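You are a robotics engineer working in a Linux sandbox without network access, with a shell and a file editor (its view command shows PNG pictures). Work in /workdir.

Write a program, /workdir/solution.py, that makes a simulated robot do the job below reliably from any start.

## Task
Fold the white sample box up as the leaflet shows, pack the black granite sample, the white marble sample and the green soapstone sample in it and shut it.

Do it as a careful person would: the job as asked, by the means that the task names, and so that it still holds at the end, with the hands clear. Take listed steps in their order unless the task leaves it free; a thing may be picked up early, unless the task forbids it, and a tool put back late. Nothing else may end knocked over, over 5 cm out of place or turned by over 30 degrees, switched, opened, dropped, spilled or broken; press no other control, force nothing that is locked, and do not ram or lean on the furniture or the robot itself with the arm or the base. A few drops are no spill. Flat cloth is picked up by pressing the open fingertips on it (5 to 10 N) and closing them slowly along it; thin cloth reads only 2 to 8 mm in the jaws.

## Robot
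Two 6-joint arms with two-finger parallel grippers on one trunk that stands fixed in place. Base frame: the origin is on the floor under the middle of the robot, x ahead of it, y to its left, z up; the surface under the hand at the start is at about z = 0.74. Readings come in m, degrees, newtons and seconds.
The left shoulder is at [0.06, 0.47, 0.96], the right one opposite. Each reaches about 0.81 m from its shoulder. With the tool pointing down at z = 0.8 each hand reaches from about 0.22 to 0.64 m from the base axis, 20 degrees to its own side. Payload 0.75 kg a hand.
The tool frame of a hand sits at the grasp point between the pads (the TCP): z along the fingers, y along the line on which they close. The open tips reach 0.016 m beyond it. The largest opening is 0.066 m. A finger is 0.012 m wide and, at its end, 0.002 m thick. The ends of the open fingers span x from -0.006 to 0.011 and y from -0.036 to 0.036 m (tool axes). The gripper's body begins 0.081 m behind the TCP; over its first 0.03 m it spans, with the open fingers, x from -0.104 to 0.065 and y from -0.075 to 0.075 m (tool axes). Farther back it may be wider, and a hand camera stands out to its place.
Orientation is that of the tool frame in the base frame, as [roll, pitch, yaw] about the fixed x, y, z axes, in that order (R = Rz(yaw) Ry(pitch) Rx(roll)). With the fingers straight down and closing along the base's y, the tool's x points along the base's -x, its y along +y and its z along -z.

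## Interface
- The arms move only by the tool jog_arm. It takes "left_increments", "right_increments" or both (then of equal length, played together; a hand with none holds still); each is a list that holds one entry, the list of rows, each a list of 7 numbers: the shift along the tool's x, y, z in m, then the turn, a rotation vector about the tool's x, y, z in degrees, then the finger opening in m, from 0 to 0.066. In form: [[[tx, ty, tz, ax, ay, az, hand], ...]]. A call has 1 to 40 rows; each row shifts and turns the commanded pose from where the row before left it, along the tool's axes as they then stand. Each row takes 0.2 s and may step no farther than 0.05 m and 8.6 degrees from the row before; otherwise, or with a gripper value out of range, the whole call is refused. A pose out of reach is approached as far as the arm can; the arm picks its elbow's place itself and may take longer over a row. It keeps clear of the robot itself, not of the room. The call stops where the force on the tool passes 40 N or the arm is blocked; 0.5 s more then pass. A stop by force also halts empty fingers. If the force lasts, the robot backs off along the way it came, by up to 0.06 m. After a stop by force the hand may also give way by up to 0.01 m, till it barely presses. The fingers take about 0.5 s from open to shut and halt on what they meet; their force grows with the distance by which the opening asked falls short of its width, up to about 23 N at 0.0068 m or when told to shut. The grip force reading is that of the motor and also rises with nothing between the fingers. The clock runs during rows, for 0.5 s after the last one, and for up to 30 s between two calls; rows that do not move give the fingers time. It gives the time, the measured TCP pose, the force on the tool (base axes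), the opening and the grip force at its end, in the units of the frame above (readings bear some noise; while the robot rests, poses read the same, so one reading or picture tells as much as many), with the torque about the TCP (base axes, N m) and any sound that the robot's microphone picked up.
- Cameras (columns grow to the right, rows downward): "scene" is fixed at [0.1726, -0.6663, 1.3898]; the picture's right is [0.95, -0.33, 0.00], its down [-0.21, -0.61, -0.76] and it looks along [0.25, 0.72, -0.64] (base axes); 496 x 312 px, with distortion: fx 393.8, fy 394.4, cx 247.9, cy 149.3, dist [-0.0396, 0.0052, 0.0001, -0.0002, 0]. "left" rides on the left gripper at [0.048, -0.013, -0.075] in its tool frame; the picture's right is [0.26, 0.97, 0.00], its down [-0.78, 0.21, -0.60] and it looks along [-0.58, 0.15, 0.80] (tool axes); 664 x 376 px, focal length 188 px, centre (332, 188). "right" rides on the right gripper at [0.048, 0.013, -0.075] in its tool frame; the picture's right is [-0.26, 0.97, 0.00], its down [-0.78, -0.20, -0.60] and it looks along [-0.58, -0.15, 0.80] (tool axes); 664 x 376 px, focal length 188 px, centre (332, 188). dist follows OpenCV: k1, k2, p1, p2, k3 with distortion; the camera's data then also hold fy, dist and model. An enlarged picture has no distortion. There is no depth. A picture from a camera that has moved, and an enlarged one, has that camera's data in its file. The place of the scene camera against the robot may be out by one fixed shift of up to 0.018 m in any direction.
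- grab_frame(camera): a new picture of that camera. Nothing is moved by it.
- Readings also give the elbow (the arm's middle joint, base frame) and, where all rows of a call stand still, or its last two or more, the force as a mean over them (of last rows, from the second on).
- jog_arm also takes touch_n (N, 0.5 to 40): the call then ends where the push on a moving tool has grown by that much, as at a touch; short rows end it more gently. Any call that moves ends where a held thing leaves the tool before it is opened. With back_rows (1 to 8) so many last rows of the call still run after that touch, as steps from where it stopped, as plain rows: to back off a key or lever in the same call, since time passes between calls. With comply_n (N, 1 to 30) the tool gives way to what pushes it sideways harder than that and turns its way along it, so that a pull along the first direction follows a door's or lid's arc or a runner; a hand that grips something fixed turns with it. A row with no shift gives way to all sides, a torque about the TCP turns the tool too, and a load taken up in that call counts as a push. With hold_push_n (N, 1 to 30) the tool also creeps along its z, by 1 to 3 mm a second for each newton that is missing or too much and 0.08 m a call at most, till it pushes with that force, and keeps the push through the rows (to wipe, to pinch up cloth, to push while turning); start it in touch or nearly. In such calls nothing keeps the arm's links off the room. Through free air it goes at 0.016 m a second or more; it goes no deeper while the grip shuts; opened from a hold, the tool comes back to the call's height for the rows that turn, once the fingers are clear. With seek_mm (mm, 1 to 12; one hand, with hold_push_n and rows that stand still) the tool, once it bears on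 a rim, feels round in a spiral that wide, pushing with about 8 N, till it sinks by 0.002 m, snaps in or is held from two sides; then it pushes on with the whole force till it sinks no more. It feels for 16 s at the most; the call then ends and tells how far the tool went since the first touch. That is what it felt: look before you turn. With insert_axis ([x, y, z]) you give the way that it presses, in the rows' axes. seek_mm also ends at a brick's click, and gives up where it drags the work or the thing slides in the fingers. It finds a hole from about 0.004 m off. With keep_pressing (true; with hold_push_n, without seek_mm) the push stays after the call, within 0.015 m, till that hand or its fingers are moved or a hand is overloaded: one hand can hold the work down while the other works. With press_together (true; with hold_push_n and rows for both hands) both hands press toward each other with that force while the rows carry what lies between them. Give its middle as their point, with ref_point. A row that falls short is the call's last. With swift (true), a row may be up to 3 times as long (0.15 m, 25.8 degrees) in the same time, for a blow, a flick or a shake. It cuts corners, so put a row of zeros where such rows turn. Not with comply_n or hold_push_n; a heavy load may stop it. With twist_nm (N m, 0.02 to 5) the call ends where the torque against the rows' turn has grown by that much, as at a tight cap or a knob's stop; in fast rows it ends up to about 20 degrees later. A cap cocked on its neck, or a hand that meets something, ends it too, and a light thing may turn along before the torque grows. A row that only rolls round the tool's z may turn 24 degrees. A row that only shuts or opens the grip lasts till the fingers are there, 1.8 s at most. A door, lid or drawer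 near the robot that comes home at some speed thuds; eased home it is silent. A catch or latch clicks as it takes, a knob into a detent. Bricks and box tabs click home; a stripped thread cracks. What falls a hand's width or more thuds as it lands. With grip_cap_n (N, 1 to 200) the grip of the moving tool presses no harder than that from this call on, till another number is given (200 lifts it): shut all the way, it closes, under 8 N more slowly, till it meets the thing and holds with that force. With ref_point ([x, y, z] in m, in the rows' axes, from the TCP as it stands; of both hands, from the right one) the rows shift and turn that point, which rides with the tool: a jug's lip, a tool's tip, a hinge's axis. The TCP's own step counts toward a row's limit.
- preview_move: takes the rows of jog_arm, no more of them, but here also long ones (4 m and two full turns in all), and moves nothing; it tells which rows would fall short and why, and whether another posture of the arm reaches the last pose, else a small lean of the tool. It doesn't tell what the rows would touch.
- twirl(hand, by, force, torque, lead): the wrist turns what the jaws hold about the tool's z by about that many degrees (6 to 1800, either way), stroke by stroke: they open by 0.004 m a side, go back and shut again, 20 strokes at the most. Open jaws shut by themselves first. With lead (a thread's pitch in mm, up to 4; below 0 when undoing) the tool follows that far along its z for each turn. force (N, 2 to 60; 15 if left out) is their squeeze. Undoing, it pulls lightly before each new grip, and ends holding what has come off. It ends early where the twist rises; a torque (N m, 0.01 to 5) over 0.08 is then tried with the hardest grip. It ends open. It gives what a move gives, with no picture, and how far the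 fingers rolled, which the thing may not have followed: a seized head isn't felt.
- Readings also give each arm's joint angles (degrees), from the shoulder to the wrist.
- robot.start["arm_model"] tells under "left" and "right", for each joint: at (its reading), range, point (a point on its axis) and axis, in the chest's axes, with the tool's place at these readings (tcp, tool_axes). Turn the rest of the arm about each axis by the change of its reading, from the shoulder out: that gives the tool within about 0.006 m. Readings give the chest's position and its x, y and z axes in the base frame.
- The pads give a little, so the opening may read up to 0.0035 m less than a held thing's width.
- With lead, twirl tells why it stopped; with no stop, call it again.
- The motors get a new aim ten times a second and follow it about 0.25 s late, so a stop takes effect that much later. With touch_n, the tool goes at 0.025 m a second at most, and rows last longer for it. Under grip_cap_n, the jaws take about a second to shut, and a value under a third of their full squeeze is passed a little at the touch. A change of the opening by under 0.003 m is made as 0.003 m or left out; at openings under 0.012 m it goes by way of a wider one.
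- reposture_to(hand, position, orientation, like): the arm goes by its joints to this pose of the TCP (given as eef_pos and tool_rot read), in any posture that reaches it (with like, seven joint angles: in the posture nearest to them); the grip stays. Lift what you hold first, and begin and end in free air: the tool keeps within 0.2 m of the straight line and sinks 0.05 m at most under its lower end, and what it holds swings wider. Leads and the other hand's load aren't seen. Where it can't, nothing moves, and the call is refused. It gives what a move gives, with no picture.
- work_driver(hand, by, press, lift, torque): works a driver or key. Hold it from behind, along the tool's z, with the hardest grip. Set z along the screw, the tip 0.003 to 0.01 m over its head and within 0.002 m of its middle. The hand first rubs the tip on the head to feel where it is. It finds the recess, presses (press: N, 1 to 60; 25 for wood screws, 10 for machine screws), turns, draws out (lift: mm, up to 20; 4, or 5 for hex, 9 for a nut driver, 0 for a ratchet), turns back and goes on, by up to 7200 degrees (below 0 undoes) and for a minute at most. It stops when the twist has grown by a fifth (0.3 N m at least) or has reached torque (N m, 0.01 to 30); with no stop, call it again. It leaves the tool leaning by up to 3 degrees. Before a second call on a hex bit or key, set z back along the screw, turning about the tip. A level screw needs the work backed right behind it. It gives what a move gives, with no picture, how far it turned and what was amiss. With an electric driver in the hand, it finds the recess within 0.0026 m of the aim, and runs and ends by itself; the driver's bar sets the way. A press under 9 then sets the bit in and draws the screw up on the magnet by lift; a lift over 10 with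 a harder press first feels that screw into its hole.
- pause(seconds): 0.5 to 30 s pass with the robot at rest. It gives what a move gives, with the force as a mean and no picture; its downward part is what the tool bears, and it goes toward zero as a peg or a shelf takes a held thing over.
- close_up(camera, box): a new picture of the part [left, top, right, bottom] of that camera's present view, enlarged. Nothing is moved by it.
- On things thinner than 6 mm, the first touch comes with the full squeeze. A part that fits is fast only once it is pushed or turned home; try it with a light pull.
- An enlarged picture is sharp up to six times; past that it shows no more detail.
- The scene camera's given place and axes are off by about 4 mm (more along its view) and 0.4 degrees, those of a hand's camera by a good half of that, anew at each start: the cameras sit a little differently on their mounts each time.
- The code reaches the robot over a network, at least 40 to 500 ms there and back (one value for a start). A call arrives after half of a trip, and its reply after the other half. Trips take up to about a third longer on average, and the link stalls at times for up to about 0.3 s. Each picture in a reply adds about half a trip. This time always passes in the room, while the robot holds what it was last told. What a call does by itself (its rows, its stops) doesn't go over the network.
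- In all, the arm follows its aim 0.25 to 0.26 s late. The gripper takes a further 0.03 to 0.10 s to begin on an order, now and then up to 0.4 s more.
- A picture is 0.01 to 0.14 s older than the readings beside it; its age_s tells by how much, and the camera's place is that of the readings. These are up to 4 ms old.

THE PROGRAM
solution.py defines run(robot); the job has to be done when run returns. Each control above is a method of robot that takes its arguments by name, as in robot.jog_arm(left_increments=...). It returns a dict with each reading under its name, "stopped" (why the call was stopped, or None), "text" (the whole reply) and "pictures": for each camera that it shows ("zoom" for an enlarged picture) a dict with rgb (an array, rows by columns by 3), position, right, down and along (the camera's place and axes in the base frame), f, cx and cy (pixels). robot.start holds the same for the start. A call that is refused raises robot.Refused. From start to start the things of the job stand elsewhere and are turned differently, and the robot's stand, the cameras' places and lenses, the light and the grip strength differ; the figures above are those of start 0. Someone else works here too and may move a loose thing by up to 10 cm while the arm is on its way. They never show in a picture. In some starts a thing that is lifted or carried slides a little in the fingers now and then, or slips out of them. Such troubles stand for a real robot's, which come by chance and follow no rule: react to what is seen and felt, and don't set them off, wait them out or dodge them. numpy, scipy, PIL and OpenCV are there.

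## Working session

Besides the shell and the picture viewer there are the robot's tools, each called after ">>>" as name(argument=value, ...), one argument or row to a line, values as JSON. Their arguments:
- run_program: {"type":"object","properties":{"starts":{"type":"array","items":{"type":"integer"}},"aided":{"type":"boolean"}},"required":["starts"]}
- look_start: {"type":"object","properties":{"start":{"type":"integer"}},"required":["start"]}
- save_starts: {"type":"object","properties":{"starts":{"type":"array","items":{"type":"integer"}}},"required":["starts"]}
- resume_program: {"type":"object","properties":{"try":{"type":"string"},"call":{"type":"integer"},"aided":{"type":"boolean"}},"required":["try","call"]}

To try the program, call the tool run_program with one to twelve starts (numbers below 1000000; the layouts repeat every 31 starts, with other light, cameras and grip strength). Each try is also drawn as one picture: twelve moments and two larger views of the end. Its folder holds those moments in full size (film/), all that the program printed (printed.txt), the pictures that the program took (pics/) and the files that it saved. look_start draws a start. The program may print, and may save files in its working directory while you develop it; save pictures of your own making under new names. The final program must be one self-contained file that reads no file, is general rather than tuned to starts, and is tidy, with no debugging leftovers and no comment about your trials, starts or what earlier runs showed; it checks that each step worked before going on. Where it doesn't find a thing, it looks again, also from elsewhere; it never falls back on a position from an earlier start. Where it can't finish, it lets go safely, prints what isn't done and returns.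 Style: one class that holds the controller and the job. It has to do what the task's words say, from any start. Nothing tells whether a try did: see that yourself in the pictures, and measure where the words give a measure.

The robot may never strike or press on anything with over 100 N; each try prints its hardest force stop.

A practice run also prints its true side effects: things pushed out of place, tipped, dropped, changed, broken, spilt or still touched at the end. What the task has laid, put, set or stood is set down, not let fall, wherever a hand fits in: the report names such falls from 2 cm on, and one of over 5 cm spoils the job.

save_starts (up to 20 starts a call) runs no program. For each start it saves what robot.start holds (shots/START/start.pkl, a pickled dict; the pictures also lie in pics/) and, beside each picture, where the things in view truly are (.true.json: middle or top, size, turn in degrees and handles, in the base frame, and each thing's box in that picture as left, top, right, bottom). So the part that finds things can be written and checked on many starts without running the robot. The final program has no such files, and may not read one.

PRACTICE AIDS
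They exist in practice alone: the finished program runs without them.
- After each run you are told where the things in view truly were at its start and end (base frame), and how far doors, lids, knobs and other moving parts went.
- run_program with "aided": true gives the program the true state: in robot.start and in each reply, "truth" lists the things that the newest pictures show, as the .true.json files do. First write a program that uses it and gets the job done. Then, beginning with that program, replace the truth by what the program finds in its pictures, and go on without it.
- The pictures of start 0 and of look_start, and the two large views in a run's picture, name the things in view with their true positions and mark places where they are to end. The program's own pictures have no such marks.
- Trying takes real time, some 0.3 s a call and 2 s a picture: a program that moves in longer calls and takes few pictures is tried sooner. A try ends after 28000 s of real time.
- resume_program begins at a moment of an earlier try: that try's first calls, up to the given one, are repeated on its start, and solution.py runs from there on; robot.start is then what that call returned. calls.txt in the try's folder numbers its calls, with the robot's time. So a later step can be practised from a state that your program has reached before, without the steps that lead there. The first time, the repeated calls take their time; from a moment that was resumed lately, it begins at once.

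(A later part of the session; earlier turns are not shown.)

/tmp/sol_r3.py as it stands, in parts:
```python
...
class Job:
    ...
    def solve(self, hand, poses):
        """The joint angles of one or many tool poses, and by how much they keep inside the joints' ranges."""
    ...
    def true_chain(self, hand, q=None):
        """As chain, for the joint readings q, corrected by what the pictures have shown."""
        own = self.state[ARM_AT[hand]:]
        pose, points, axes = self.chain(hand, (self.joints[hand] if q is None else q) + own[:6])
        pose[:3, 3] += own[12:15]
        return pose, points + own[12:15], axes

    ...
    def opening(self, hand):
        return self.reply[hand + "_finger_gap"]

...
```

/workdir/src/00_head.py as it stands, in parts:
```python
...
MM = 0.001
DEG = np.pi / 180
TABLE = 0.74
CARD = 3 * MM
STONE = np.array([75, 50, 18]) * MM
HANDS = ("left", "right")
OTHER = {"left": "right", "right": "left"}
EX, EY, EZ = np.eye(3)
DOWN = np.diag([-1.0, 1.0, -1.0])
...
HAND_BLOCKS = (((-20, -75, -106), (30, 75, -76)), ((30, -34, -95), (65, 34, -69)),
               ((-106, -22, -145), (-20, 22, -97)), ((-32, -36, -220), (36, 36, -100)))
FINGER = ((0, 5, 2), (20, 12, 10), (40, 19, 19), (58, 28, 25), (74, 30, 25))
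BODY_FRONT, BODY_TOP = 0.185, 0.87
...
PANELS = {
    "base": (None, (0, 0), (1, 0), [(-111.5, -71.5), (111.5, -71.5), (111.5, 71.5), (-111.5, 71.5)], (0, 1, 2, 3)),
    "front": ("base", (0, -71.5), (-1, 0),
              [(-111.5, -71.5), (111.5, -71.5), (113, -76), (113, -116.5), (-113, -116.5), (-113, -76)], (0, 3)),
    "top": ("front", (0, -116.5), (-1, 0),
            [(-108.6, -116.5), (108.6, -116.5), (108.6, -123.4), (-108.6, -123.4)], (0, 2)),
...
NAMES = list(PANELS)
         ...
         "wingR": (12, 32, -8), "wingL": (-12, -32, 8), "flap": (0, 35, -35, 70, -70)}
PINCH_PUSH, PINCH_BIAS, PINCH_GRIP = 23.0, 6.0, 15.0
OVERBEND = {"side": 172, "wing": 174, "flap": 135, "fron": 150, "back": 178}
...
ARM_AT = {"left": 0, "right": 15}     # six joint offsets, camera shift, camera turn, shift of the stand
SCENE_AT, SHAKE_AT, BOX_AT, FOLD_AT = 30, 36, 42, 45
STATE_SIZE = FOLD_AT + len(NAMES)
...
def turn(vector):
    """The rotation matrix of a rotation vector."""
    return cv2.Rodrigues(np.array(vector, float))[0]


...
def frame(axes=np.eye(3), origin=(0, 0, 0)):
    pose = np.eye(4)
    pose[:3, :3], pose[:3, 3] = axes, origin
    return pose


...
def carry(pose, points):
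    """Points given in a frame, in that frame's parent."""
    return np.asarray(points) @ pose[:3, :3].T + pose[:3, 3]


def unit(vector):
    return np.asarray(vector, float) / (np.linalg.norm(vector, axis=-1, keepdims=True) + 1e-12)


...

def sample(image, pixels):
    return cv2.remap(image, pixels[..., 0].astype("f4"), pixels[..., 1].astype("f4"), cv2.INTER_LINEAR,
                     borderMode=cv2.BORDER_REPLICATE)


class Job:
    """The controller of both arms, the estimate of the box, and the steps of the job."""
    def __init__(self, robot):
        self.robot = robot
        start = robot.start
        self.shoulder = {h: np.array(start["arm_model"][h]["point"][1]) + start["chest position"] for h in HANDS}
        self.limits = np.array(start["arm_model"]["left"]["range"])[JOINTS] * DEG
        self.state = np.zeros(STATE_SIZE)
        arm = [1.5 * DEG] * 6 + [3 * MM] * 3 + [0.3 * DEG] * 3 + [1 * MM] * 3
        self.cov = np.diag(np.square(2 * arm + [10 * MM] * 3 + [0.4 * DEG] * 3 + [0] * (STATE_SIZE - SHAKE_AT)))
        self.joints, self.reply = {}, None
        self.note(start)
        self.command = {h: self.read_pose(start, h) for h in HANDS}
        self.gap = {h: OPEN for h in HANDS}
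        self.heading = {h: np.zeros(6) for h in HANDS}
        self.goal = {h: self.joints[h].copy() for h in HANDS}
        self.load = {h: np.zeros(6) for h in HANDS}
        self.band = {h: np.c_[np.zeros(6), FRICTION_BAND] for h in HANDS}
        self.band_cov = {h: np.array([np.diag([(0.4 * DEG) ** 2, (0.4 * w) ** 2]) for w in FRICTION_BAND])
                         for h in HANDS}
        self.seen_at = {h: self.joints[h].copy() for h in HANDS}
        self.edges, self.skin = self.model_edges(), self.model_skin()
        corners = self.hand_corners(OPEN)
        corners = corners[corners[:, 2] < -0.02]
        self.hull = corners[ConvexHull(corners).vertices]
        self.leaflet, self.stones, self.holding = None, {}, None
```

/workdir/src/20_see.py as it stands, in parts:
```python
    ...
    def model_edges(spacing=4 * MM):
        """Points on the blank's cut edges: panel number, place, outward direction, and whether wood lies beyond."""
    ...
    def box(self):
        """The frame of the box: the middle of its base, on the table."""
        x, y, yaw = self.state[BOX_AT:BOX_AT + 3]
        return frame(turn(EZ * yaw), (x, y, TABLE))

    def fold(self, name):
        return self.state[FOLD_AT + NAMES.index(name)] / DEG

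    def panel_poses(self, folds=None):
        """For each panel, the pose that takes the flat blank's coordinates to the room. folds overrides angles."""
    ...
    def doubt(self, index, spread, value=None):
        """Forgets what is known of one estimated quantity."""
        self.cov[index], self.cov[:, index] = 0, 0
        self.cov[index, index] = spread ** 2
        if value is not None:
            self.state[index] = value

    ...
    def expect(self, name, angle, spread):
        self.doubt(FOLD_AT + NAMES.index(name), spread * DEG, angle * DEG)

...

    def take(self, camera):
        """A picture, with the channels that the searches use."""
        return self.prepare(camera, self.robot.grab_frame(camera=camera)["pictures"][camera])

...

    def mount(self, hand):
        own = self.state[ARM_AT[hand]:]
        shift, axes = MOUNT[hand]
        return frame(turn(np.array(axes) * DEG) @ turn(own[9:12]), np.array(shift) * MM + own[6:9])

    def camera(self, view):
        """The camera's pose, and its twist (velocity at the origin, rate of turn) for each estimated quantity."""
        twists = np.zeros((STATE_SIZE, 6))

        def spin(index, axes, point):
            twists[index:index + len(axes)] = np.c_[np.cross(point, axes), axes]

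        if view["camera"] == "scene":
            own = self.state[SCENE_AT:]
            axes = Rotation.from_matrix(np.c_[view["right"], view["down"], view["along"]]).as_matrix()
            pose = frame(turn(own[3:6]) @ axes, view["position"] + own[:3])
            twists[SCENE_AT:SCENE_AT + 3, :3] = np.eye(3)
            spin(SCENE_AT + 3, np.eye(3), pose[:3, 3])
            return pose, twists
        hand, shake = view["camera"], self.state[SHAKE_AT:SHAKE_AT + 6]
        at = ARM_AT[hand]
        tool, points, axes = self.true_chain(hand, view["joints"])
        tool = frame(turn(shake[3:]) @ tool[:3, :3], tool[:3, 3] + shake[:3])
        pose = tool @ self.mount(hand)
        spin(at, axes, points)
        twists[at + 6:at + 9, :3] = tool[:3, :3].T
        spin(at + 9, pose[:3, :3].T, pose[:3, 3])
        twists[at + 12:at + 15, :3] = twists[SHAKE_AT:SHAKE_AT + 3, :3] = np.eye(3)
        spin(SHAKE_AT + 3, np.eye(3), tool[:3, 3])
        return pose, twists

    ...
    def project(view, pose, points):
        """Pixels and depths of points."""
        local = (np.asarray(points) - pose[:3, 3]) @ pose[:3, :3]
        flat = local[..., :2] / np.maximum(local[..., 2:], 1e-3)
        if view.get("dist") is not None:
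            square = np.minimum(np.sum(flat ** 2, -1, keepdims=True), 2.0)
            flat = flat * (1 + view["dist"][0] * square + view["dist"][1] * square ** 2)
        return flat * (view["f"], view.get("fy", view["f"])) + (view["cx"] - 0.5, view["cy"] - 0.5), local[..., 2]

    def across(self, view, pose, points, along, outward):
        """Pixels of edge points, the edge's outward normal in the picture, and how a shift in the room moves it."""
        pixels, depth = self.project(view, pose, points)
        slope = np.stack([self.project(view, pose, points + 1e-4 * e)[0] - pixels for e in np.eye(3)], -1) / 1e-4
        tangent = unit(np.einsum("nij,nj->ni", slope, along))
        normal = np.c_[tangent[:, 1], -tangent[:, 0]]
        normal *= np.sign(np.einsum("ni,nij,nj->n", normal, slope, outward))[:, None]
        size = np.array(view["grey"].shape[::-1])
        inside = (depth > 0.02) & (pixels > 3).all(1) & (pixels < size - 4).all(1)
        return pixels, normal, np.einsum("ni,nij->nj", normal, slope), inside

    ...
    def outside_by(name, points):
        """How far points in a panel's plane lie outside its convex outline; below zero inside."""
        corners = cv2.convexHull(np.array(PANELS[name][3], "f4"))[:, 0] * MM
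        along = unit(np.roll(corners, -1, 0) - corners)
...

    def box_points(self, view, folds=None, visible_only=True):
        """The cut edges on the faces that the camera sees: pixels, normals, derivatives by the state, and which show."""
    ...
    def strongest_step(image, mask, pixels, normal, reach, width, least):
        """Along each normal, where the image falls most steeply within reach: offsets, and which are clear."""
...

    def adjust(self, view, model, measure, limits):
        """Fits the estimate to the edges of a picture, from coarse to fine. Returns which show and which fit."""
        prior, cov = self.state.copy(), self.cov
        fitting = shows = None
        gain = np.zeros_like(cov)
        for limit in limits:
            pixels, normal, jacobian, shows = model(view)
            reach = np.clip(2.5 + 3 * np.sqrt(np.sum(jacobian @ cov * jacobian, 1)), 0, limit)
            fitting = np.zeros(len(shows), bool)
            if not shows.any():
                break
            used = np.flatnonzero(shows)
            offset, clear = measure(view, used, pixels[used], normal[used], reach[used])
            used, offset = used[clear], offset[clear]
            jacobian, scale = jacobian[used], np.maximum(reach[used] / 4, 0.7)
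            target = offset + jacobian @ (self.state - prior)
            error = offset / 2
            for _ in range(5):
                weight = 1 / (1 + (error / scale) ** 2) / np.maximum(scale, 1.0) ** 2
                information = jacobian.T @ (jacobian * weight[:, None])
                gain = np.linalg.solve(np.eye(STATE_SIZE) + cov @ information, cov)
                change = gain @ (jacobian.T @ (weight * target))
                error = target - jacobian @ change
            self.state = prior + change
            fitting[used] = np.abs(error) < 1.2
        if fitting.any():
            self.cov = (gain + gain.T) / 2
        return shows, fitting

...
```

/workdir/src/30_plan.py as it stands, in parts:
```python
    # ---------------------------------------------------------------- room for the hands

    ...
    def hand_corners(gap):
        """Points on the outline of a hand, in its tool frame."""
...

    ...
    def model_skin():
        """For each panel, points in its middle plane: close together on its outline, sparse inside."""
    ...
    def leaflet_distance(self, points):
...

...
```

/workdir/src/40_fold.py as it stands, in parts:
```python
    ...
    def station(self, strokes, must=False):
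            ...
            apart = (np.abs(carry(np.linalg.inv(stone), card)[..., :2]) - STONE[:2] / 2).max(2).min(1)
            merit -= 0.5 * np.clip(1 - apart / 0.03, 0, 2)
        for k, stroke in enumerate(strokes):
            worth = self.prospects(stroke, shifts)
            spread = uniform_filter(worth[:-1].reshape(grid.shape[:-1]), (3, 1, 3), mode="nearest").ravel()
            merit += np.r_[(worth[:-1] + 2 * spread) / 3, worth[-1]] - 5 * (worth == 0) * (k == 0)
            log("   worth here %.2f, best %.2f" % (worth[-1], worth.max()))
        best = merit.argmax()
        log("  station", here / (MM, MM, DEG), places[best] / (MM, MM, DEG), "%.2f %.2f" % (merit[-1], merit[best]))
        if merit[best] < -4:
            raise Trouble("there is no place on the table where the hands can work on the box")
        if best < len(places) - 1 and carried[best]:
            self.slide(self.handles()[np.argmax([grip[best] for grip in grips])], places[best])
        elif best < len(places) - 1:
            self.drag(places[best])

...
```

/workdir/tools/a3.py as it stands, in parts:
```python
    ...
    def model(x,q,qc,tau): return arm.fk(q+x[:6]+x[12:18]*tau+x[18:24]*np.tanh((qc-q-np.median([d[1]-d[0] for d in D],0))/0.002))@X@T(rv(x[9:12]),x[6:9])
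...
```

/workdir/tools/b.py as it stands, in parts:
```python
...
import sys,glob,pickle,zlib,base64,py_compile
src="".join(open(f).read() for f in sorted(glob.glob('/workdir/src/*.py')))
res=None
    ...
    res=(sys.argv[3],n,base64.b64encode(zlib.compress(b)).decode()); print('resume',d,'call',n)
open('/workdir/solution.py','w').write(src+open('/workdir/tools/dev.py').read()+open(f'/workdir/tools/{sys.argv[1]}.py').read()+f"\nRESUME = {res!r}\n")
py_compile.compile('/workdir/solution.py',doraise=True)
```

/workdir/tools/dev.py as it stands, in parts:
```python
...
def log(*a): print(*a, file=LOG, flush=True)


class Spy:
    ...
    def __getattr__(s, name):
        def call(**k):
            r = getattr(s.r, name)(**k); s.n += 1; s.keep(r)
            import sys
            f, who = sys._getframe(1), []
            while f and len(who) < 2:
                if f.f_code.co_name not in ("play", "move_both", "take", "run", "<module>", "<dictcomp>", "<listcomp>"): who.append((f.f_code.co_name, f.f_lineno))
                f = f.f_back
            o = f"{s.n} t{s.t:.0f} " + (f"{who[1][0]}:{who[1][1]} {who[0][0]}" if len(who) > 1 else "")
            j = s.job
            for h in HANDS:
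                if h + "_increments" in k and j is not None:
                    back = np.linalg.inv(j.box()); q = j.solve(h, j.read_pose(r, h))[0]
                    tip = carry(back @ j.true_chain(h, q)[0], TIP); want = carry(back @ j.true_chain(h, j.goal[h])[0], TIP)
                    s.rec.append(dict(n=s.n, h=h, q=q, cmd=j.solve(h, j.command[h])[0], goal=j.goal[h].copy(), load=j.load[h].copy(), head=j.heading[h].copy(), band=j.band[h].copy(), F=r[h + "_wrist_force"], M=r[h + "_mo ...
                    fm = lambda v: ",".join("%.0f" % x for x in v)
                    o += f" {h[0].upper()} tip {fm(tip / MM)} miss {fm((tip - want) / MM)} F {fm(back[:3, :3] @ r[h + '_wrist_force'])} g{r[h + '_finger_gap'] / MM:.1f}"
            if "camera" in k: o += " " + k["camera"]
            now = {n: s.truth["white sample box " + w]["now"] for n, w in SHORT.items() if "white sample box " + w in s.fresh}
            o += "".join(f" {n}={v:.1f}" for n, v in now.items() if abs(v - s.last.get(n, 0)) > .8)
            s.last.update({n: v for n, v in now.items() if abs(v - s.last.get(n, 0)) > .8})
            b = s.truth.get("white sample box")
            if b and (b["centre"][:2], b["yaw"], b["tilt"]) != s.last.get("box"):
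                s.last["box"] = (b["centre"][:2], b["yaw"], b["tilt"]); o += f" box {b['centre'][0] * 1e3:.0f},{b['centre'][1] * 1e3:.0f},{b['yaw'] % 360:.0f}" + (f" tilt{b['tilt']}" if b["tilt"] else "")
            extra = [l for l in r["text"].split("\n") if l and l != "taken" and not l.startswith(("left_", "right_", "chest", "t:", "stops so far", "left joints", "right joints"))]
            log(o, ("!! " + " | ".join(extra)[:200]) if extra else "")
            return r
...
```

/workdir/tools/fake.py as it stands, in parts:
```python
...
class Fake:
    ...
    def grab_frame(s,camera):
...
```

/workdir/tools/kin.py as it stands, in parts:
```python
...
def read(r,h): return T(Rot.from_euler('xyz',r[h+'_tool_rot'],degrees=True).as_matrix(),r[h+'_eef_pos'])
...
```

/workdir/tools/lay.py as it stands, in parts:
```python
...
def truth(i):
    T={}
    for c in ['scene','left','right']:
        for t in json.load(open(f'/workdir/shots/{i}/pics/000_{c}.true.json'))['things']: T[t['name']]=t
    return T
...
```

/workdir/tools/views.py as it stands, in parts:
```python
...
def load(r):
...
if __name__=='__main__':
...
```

View /tmp/m.png

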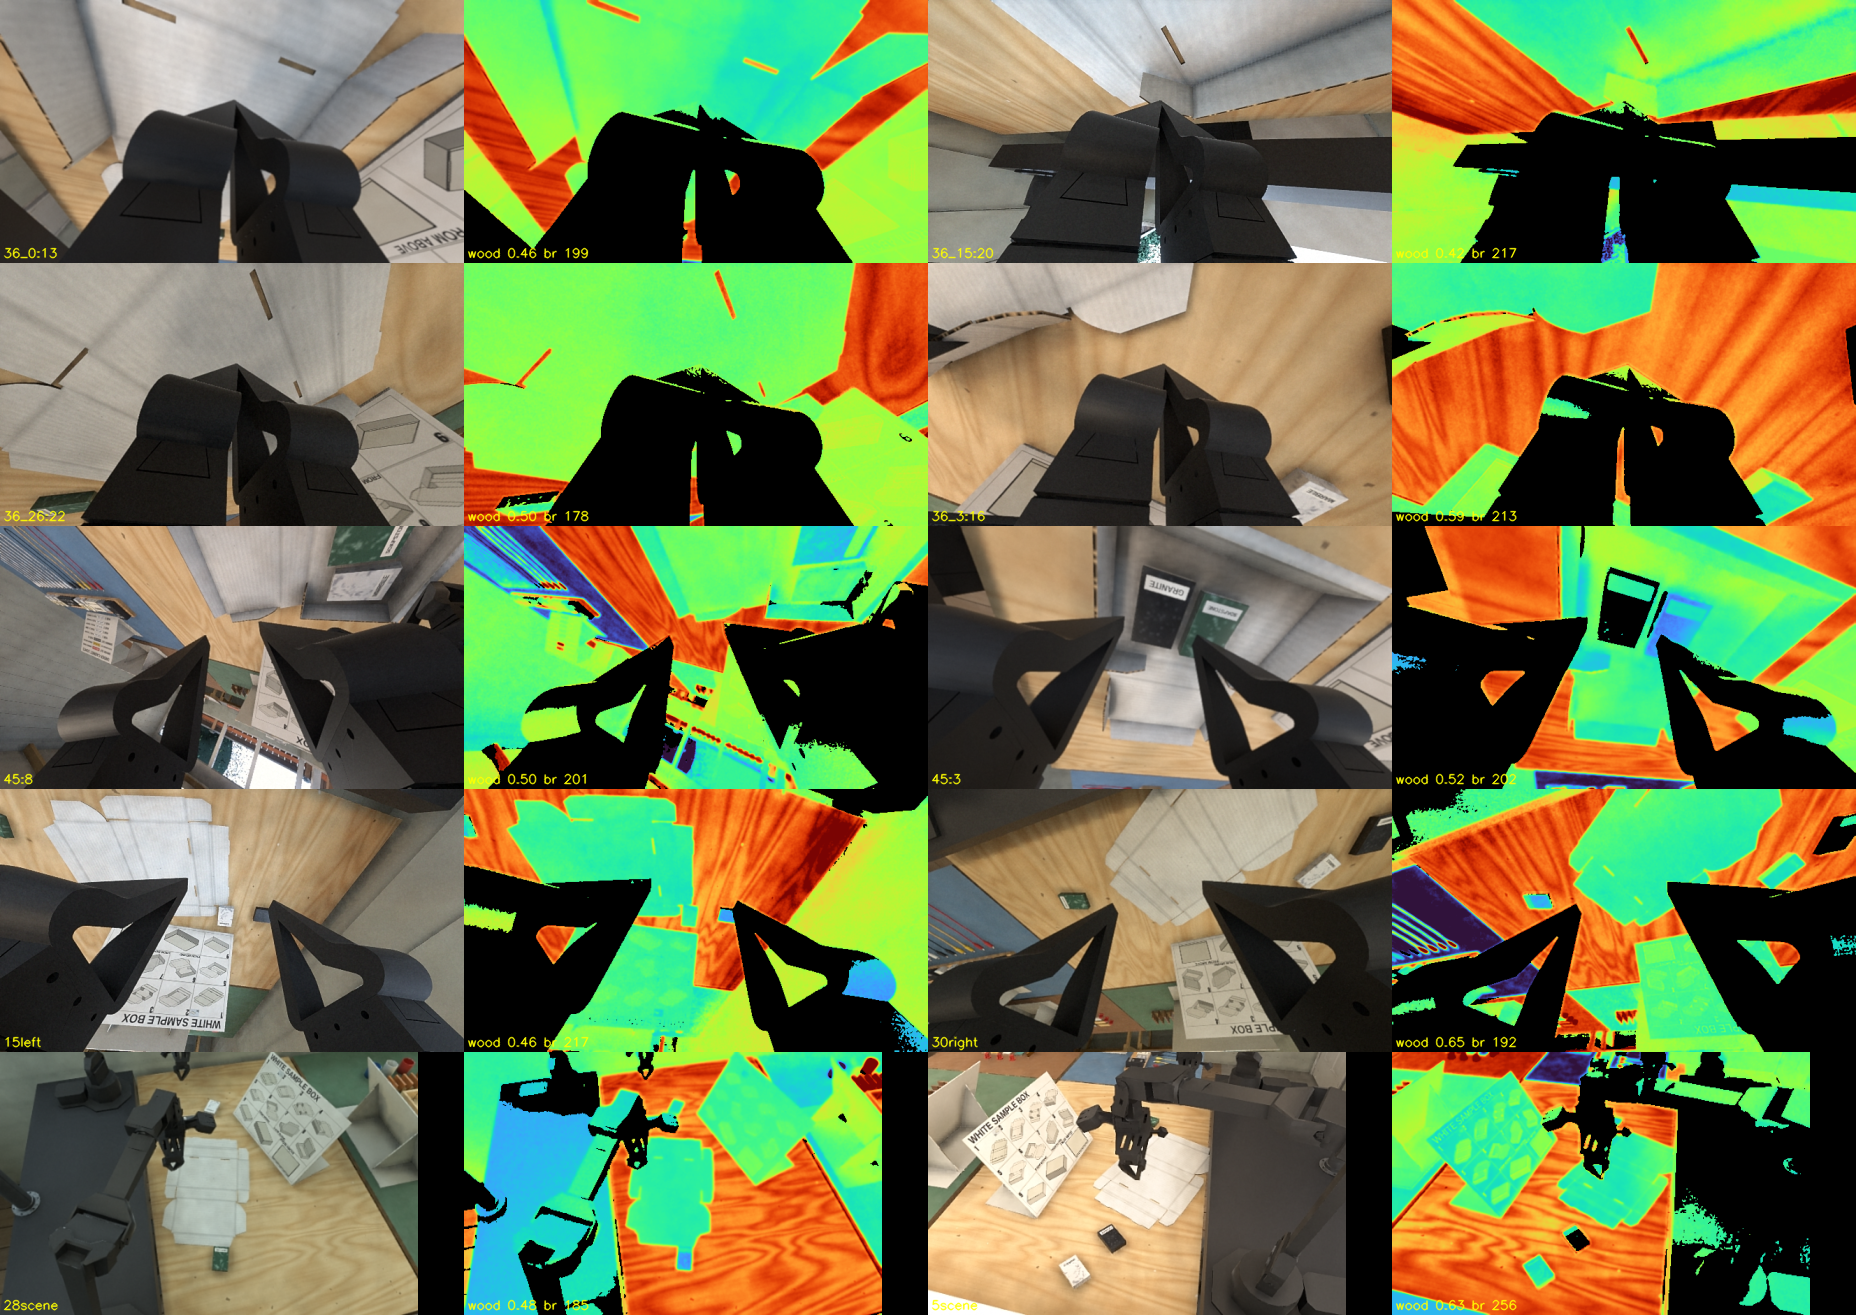

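```bash
cd /workdir && cp -r src src_ctx7
python3 - <<'E'
import re
p='src/20_see.py'; s=open(p).read()
a=s.index('    def take(self, camera):'); b=s.index('    def mount(self, hand):')
s=s[:a]+'''    def take(self, hand):
        """A new picture from a hand's camera."""
        return self.prepare(hand, self.robot.grab_frame(camera=hand)["pictures"][hand])

    @staticmethod
    def tints(picture):
        """For each pixel: its colour as a share of the picture's bright level, how warm it is and how green."""
        rgb = cv2.GaussianBlur(picture["rgb"].astype("f4"), (0, 0), 0.7) + 3
        red, green, blue = np.log(rgb).transpose(2, 0, 1)
        return rgb / np.percentile(rgb.max(2), 90), red - blue, green - (red + blue) / 2

    def wood_tint(self, picture):
        """How warm and how green the table top looks to one camera."""
        rgb, warmth, greenness = self.tints(picture)
        lit = rgb.max(2) > 0.6
        level = np.percentile(warmth[lit], 85)
        return level, np.median(greenness[lit & (np.abs(warmth - level) < 0.04)])

    def prepare(self, hand, picture):
        """A picture with the channels that the searches use. Those that tell a material run from -1 to 1."""
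        rgb, warmth, greenness = self.tints(picture)
        value, blue, grey = rgb.max(2), rgb[..., 2], rgb.mean(2)
        cool = np.clip((self.wood[hand][0] - 0.2 - warmth) / 0.08, -1, 1)
        green = np.clip((greenness - self.wood[hand][1] - 0.08) / 0.05, -1, 1)
        groove = 1 - blue / cv2.morphologyEx(blue, cv2.MORPH_CLOSE, np.ones((9, 9), "u1"))
        lit = np.clip((cv2.morphologyEx(value, cv2.MORPH_CLOSE, np.ones((7, 7), "u1")) - 0.28) / 0.1, 0, 1)
        pale = np.minimum.reduce([cool, -green, (value - 0.6) / 0.08]).clip(-1, 1)
        veins = cv2.blur(np.abs(grey / cv2.medianBlur(grey, 5) - 1).clip(0, 0.05), (5, 5))
        view = dict(hand=hand, joints=self.joints[hand].copy(), gap=self.opening(hand),
                    focal=picture["f"], centre=np.array([picture["cx"], picture["cy"]]) - 0.5,
                    blue=blue, grey=grey, warmth=warmth, dark=cv2.dilate(1 - lit, np.ones((7, 7), "u1")) > 0.9,
                    card=np.minimum.reduce([cool, -green, (0.22 - groove) / 0.06]).clip(-1, 1) * lit,
                    black=np.minimum.reduce([cool, -green, (0.6 - value) / 0.08]).clip(-1, 1), green=green,
                    white=pale, veined=np.minimum(cool, (veins - 0.008) / 0.003).clip(-1, 1))
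        view["robot"] = self.cover(view, self.robot_solids(), 3)
        return view

'''+s[b:]
a=s.index('        if view["camera"] == "scene":'); b=s.index('        hand, shake = view["camera"]')
s=s[:a]+s[b:]
s=s.replace('view["camera"]','view["hand"]')
a=s.index('        if view.get("dist")'); b=s.index('    def across(')
s=s[:a]+'        return flat * view["focal"] + view["centre"], local[..., 2]\n\n'+s[b:]
s=s.replace("np.maximum(local[..., 2:], 1e-3)","np.maximum(local[..., 2:], 5 * MM)")
a=s.index('    def adjust(self'); b=s.index('    # ---------------------------------------------------------------- room for')  if '    # ---------------------------------------------------------------- room for' in s else len(s)
s=s[:a]+'''    def adjust(self, view, model, measure, limits, guess=None):
        """Fits the estimate to the edges of a picture, from coarse to fine. Returns which show and which fit."""
        prior, cov = self.state.copy(), self.cov
        self.state = prior if guess is None else guess
        fitting = shows = None
        gain = np.zeros_like(cov)
        for limit in limits:
            pixels, normal, jacobian, shows = model(view)
            reach = np.clip(2.5 + 3 * np.sqrt(np.sum(jacobian @ cov * jacobian, 1)), 0, limit)
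            fitting = np.zeros(len(shows), bool)
            if not shows.any():
                break
            used = np.flatnonzero(shows)
            offset, clear = measure(view, used, pixels[used], normal[used], reach[used])
            used, offset = used[clear], offset[clear]
            jacobian, scale = jacobian[used], np.maximum(reach[used] / 4, 0.7)
            target = offset + jacobian @ (self.state - prior)
            error = offset / 2
            for _ in range(5):
                weight = 1 / (1 + (error / scale) ** 2) / np.maximum(scale, 1.0) ** 2
                information = jacobian.T @ (jacobian * weight[:, None])
                gain = np.linalg.solve(np.eye(STATE_SIZE) + cov @ information, cov)
                change = gain @ (jacobian.T @ (weight * target))
                error = target - jacobian @ change
            self.state = prior + change
            fitting[used] = np.abs(error) < 1.2
        if fitting.any():
            self.cov = (gain + gain.T) / 2
        return shows, fitting

    def measure_card(self, view, used, pixels, normal, reach):
        fine = self.strongest_step(view["blue"], view["masked"], pixels, normal, np.minimum(reach, 8), 1.0, 0.035)
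        if reach.max() <= 8:
            return fine
        offset, clear = self.strongest_step(-view["warmth"], view["masked"], pixels, normal, reach, 4.0, 0.16)
        return np.where(reach > 8, offset, fine[0]), np.where(reach > 8, clear & self.edges[3][used], fine[1])

    def measure_fingers(self, view, _, pixels, normal, reach):
        return self.strongest_step(-view["grey"], None, pixels, normal, reach, 1.0, 0.08)

    def observe(self, view, guess=None, widest=12):
        """Corrects the arm, the box and its folds by one picture. Returns which edge points show and which fit."""
        hand = view["hand"]
        for k in range(6):
            self.doubt(SHAKE_AT + k, 0.4 * MM if k < 3 else 0.12 * DEG, 0.0)
        travel = np.linalg.norm((view["joints"] - self.seen_at[hand]) * (1, 1, 1, 1, 1, 0.3))
        joints = np.arange(6) + ARM_AT[hand]
        self.cov[joints, joints] += (0.1 * DEG) ** 2 * min(travel, 1.5)
        self.seen_at[hand] = view["joints"]
        view["masked"] = (view["dark"] | (view["green"] > 0) | self.cover(view, self.stone_solids(), 2)).astype("u1")
        limits = [limit for limit in (40, 28, 18, 12, 8, 5, 3, 3) if limit <= widest]
        shows, fitting = self.adjust(view, self.box_points, self.measure_card, limits, guess)
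        shows &= sample(view["masked"], self.box_points(view, visible_only=False)[0][None])[0] == 0
        return shows, fitting
'''+s[b:]
open(p,'w').write(s)
p='src/00_head.py'; s=open(p).read()
s=s.replace("SCENE_AT, SHAKE_AT, BOX_AT, FOLD_AT = 30, 36, 42, 45","SHAKE_AT, BOX_AT, FOLD_AT = 30, 36, 39")
s=s.replace("2 * arm + [10 * MM] * 3 + [0.4 * DEG] * 3 + [0]","2 * arm + [0]")
s=s.replace("        self.leaflet, self.stones, self.holding = None, {}, None\n","""        self.wood = {h: self.wood_tint(start["pictures"][h]) for h in HANDS}
        self.leaflet, self.stones, self.holding = None, {}, None
""")
s=s.replace('''STONE = np.array([75, 50, 18]) * MM
''','''STONE = np.array([75, 50, 18]) * MM
STONES = {"black": "black granite sample", "white": "white marble sample", "green": "green soapstone sample"}
LEAFLET, LEAFLET_SLOPE = np.array([0.42, 0.297]), 63 * DEG
''')
s=s.replace('''def sample(image''','''def cuboid(low, high):
    return np.array(list(itertools.product(*zip(low, high))), float)


def flat_frame(x, y, yaw, z=TABLE):
    return frame(turn(EZ * yaw), (x, y, z))


def climb(score, start, steps, halvings):
    """A pattern search for the nearest summit of a function: its place and its height."""
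    best, top = np.array(start, float), score(start)
    for scale in 0.5 ** np.arange(halvings + 1):
        moved = True
        while moved:
            moved = False
            for step in scale * np.vstack([np.diag(steps), -np.diag(steps)]):
                value = score(best + step)
                if value > top:
                    best, top, moved = best + step, value, True
    return best, top


def sample(image''')
open(p,'w').write(s)
E
cat > src/25_find.py <<'E'

    # ---------------------------------------------------------------- finding things by their silhouettes

    def robot_solids(self):
        """The robot as convex solids, each given by its corners."""
        solids = [cuboid((-0.2, -0.6, TABLE), (BODY_FRONT, 0.6, BODY_TOP - 0.03))]
        for hand in HANDS:
            pose, points, _ = self.true_chain(hand)
            fingers = self.hand_corners(self.opening(hand))[-8 * len(FINGER):]
            parts = [fingers[fingers[:, 1] * s > -1e-9] for s in (1, -1)]
            parts += [cuboid(*block) * MM for block in HAND_BLOCKS[:1] + HAND_BLOCKS[2:]]
            solids += [carry(pose, part) for part in parts]
            ball = cuboid([-0.035] * 3, [0.035] * 3)
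            solids += [np.vstack([points[k] + ball, points[k + 1] + ball]) for k in (1, 2)]
        return solids

    def stone_solids(self, without=None):
        return [carry(pose, cuboid(-STONE / 2, STONE / 2)) for name, pose in self.stones.items() if name != without]

    @staticmethod
    def leaflet_solid(pose):
        return carry(pose, cuboid((-LEAFLET[0] / 2, 0, -2 * MM), (LEAFLET[0] / 2, LEAFLET[1], 0)))

    def cover(self, view, solids, rim=0, camera=None):
        """The pixels that convex solids cover, with a rim of so many pixels."""
        camera = self.camera(view)[0] if camera is None else camera
        mask = np.zeros(view["grey"].shape, "u1")
        for corners in solids:
            depth = (corners - camera[:3, 3]) @ camera[:3, 2] - 10 * MM
            front, behind = corners[depth > 0], corners[depth <= 0]
            if len(front):
                share = depth[depth > 0, None] / (depth[depth > 0, None] - depth[depth <= 0])
                cuts = front[:, None] + share[..., None] * (behind - front[:, None])
                pixels = self.project(view, camera, np.vstack([front, cuts.reshape(-1, 3)]))[0]
                cv2.fillConvexPoly(mask, cv2.convexHull(np.round(pixels * 8).astype("i4")), 1, shift=3)
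        return (cv2.dilate(mask, np.ones((2 * rim + 1,) * 2, "u1")) if rim else mask) > 0

    def draw_box(self, view, camera, place=None, folds=None):
        """The box as the camera would see it: 1 on its white faces, 0 on its cut edges and all round it."""
        shift = np.eye(4) if place is None else flat_frame(*place) @ np.linalg.inv(self.box())
        poses = self.panel_poses(folds)
        owner, flat, starts, cut = self.corners
        poses = (shift @ np.array([poses[name] for name in NAMES]))[owner]
        lower = np.einsum("nij,nj->ni", poses[:, :3, :3], flat[:, 0]) + poses[:, :3, 3]
        outward = np.einsum("nij,nj->ni", poses[:, :3, :3], flat[:, 1])
        sight = camera[:3, 3] - lower
        near = (np.sum(sight * poses[:, :3, 2], 1) > CARD / 2)[:, None]
        faces = lower + np.array([near, ~near]) * poses[:, :3, 2] * CARD
        pixels = np.round(self.project(view, camera, faces)[0] * 8).astype("i4")
        striped = cut & (np.sum(sight * outward, 1) > 0)
        mask = np.zeros(view["grey"].shape, "u1")
        for k in np.argsort(np.maximum.reduceat(faces[..., 2].max(0), starts[:-1])):
            own = np.arange(starts[k], starts[k + 1])
            for a, b in zip(own, np.roll(own, -1)):
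                if striped[a]:
                    cv2.fillConvexPoly(mask, pixels[[0, 0, 1, 1], [a, b, b, a]], 0, shift=3)
            cv2.fillPoly(mask, [pixels[0, own]], 1, shift=3)
        return mask

    @staticmethod
    def model_corners():
        """The corners of all panels: panel number, place and outward normal, each panel's first, and which start a cut."""
        owner, flat, cut = [], [], []
        for number, (_, _, _, outline, uncut) in enumerate(PANELS.values()):
            corners = np.c_[outline, np.zeros(len(outline))] * MM
            following = np.roll(corners, -1, 0)
            sense = np.sign(np.cross(corners, following)[:, 2].sum())
            flat += zip(corners, sense * np.cross(unit(following - corners), EZ))
            owner += [number] * len(corners)
            cut += [k not in uncut for k in range(len(corners))]
        return np.array(owner), np.array(flat), np.searchsorted(owner, np.arange(len(PANELS) + 1)), np.array(cut)

    @staticmethod
    def support(evidence, mask):
        """The sum of the evidence under a mask."""
        return cv2.mean(evidence, mask.view("u1"))[0] * np.count_nonzero(mask)

    def card_evidence(self, view):
        """How much each pixel speaks for the box's card; nothing where other things are known to be."""
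        others = self.stone_solids() + ([] if self.leaflet is None else [self.leaflet_solid(self.leaflet)])
        camera = self.camera(view)[0]
        unknown = view["robot"] | self.cover(view, others, 2)
        rows, columns = np.indices(unknown.shape)
        rays = np.dstack([(np.dstack([columns, rows]) - view["centre"]) / view["focal"], np.ones(unknown.shape)])
        fall = np.maximum(-rays @ camera[2, :3], 0.5)
        area = ((camera[2, 3] - TABLE - 0.02) / view["focal"] / MM) ** 2 / fall ** 2
        return (view["card"] * ~unknown * area).astype("f4"), camera

    def search_box(self, view, loose=(), places=None):
        """The place of the box and the angles of its loose folds that explain a picture best."""
        evidence, camera = self.card_evidence(view)
        known = self.state[BOX_AT:BOX_AT + 3]
        spread = np.sqrt(np.diag(self.cov))
        folds = {name: self.fold(name) for name in loose}

        def score(place, angles):
            change = np.r_[(place - known) / np.maximum(spread[BOX_AT:BOX_AT + 3], (4 * MM, 4 * MM, 1.5 * DEG)),
                           [(angles[name] - self.fold(name)) * DEG / spread[FOLD_AT + NAMES.index(name)] for name in loose]]
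            return self.support(evidence, self.draw_box(view, camera, place, angles)) - 25 * np.log1p(change ** 2).sum()

        def settle_place(start, size, halvings):
            return climb(lambda place: score(place, folds), start, size * np.array([1, 1, 5]), halvings)

        place = known
        if places is not None:
            likely = sorted(places, key=lambda start: -score(start, folds))[:8]
            place = max((settle_place(start, 0.024, 3) for start in likely), key=lambda found: found[1])[0]
        for step, reach in ((3, 200), (1.5, 9)) if loose else ():
            for name in loose:
                low, high = FOLD_RANGE[name[:4]]
                angles = np.arange(max(low, folds[name] - reach), min(high, folds[name] + reach), step)
                folds[name] = max(angles, key=lambda angle: score(place, {**folds, name: angle}))
                if name == loose[0] or name == loose[-1]:
                    place = settle_place(place, 0.004, 2)[0]
        return settle_place(place, 0.004, 2)[0], folds

    def search_leaflet(self, views):
        """The pose of the leaflet's sheet, which leans back from the far side of the table."""
        looks = []
        for view in views:
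            camera = self.camera(view)[0]
            known = view["robot"] | (cv2.dilate(self.draw_box(view, camera), np.ones((5, 5), "u1")) > 0)
            looks.append((view, camera, (cv2.medianBlur(view["card"], 5) * ~known).astype("f4")))

        def pose(place):
            return flat_frame(*place) @ frame(turn(EX * LEAFLET_SLOPE))

        def score(place):
            sheet = carry(pose(place), cuboid((-LEAFLET[0] / 2, 0, 0), (LEAFLET[0] / 2, LEAFLET[1] / 3, 0)))
            apron = carry(flat_frame(*place), cuboid((-LEAFLET[0] / 2 - 0.03, -0.03, 0), (LEAFLET[0] / 2 + 0.03, 0, 0)))
            return sum(self.support(evidence, self.cover(view, [sheet], camera=camera))
                       - 0.8 * self.support(evidence, self.cover(view, [apron], camera=camera))
                       for view, camera, evidence in looks)

        starts = itertools.product(np.arange(0.5, 0.8, 0.03), np.arange(-0.15, 0.36, 0.05), np.arange(-110, -69, 10) * DEG)
        likely = sorted(map(np.array, starts), key=lambda place: -score(place))[:3]
        return pose(max((climb(score, place, (0.016, 0.016, 4 * DEG), 3) for place in likely), key=lambda found: found[1])[0])

    def search_stone(self, view, name, near=None, within=1.0):
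        """The pose of a stone in a picture, or None. near and within limit the search to a patch of the table."""
        camera = self.camera(view)[0]
        on_card = cv2.dilate(self.draw_box(view, camera), np.ones((5, 5), "u1")) > 0
        evidence = np.where(on_card, view["veined"] * 0.5, view[name]) if name == "white" else view[name]
        others = self.stone_solids(name) + [self.leaflet_solid(self.leaflet)]
        evidence = (evidence * ~(view["robot"] | self.cover(view, others, 1))).astype("f4")
        grid = np.stack(np.meshgrid(np.arange(0.16, 0.84, 0.004), np.arange(-0.64, 0.66, 0.004), TABLE + 0.012, indexing="ij"), -1)[:, :, 0]
        pixels, depth = self.project(view, camera, grid)
        plan = cv2.remap(evidence, *pixels.astype("f4").transpose(2, 0, 1), cv2.INTER_LINEAR) * (depth > 0)
        blob = 1.2 * uniform_filter(plan, 11) - 1.2 * uniform_filter(plan, 31).clip(-0.5)
        allowed = (grid[..., 0] > BODY_FRONT + 0.03) & (self.leaflet_distance(grid) > 0.02)
        if near is not None:
            allowed &= np.linalg.norm(grid[..., :2] - near[:2], axis=-1) < within
        spot = grid.reshape(-1, 3)[np.argmax(np.where(allowed, blob, -9))]
        height = TABLE + STONE[2] / 2 + CARD * (self.on_card(spot))

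        def solid(place, grown=0.0):
            return [carry(flat_frame(*place, height), cuboid(-STONE / 2 - grown * (EX + EY), STONE / 2 + grown * (EX + EY)))]

        def score(place):
            return self.support(evidence, self.cover(view, solid(place), camera=camera))

        place = max((climb(score, (*spot[:2], yaw * DEG), (0.008, 0.008, 16 * DEG), 4) for yaw in (0, 60, 120)),
                    key=lambda found: found[1])[0]
        inside = self.cover(view, solid(place), camera=camera)
        around = self.cover(view, solid(place, 0.015), camera=camera) & ~inside
        area = cv2.contourArea(cv2.convexHull(self.project(view, camera, solid(place)[0])[0].astype("f4")))
        quality = self.support(evidence, inside) / area, cv2.mean(evidence, around.view("u1"))[0]
        log("   stone", name, place / (MM, MM, DEG), "%.2f %.2f" % quality)
        return flat_frame(*place, height) if quality[0] > 0.25 and quality[1] < -0.1 else None

    def on_card(self, point):
        """Whether a point of the room lies over a panel of the blank that is flat on the table."""
        return any(pose[2, 2] > 0.9 and self.outside_by(name, carry(np.linalg.inv(pose), point)[:2]) < 0
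                   for name, pose in self.panel_poses().items())
E
python3 - <<'E'
p='/workdir/src/00_head.py'; s=open(p).read()
s=s.replace("self.edges, self.skin = self.model_edges(), self.model_skin()","self.edges, self.skin, self.corners = self.model_edges(), self.model_skin(), self.model_corners()")
s=s.replace("PINCH_PUSH, PINCH_BIAS",'''FOLD_RANGE = {"side": (0, 125), "fron": (-80, 150), "back": (-80, 150), "top": (0, 115), "inne": (0, 120),
              "lid": (0, 105), "wing": (0, 130), "flap": (0, 130)}
PINCH_PUSH, PINCH_BIAS''')
open(p,'w').write(s)
E
cat > tools/lib.py <<'E'
"""offline harness: the Job class without a robot"""
import glob,pickle,json,sys,time,numpy as np
sys.path.insert(0,'/workdir/tools')
from views import load,sheet
src="".join(open(f).read() for f in sorted(glob.glob('/workdir/src/*.py')))
open('/tmp/jobsrc.py','w').write(src+"\nVERBOSE=[0]\ndef log(*a):\n    if VERBOSE[0]: print(*a)\n")
sys.path.insert(0,'/tmp')
from jobsrc import *
np.set_printoptions(precision=1, suppress=True, linewidth=200)
class NoRobot:
    def __init__(s,start): s.start=start
def shot(i):
    S=pickle.load(open(f'/workdir/shots/{i}/start.pkl','rb'));T={}
    for c in ['scene','left','right']:
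        for t in json.load(open(f'/workdir/shots/{i}/pics/000_{c}.true.json'))['things']: T[t['name']]=t
    return Job(NoRobot(S)),S,T
def overlay(rgb,*masks):
    im=rgb.copy()
    for m,c in zip(masks,((255,0,0),(0,255,0),(0,120,255),(255,0,255),(255,255,0),(0,255,255))):
        m=m.astype('u1'); im[(m-cv2.erode(m,np.ones((3,3),'u1')))>0]=c
    return im
def ev(e): return np.repeat((np.clip(e,-1,1)*127+128).astype('u1')[...,None],3,2)
def old(j,v):
    """puts a job in the state of a logged view; returns the prepared view"""
    st,cov=v['state'],v['cov']
    if len(st)!=STATE_SIZE: k=np.r_[0:30,36:len(st)]; st,cov=st[k],cov[np.ix_(k,k)]
    j.state,j.cov,j.joints=st.copy(),cov.copy(),dict(v['joints']); j.reply={h+'_finger_gap':g for h,g in v['gaps'].items()}
    h=v['view'].get('camera') or v['view']['hand']; j.seen_at=dict(j.joints)
    return j.prepare(h,v['view'])
E
cat > /tmp/t1.py <<'E'
import sys; sys.path.insert(0,'/workdir/tools')
from lib import *
ims=[];ls=[]
for r,st,ks in (('36_0',0,(0,13,27)),('36_26',26,(2,22)),('45',0,(3,5,8))):
    j,S,T=shot(st); L=load(r)
    for k in ks:
        v=L['views'][k]; view=old(j,v)
        for n,a in v['truth'].items(): j.expect(n,a,1)
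        j.observe(view); cam=j.camera(view)[0]; t=time.time()
        for _ in range(20): m=j.draw_box(view,cam); j.support(view['card'],m)
        ims+=[overlay(v['view']['rgb'],m,view['robot']),ev(view['card']) if r!='45' else ev(view['veined'])]; ls+=[f'{r}:{k}','%.1f ms'%((time.time()-t)*50)]
sheet(ims,ls,4,.7)
E
python3 /tmp/t1.py
```

```text
(no output)
```

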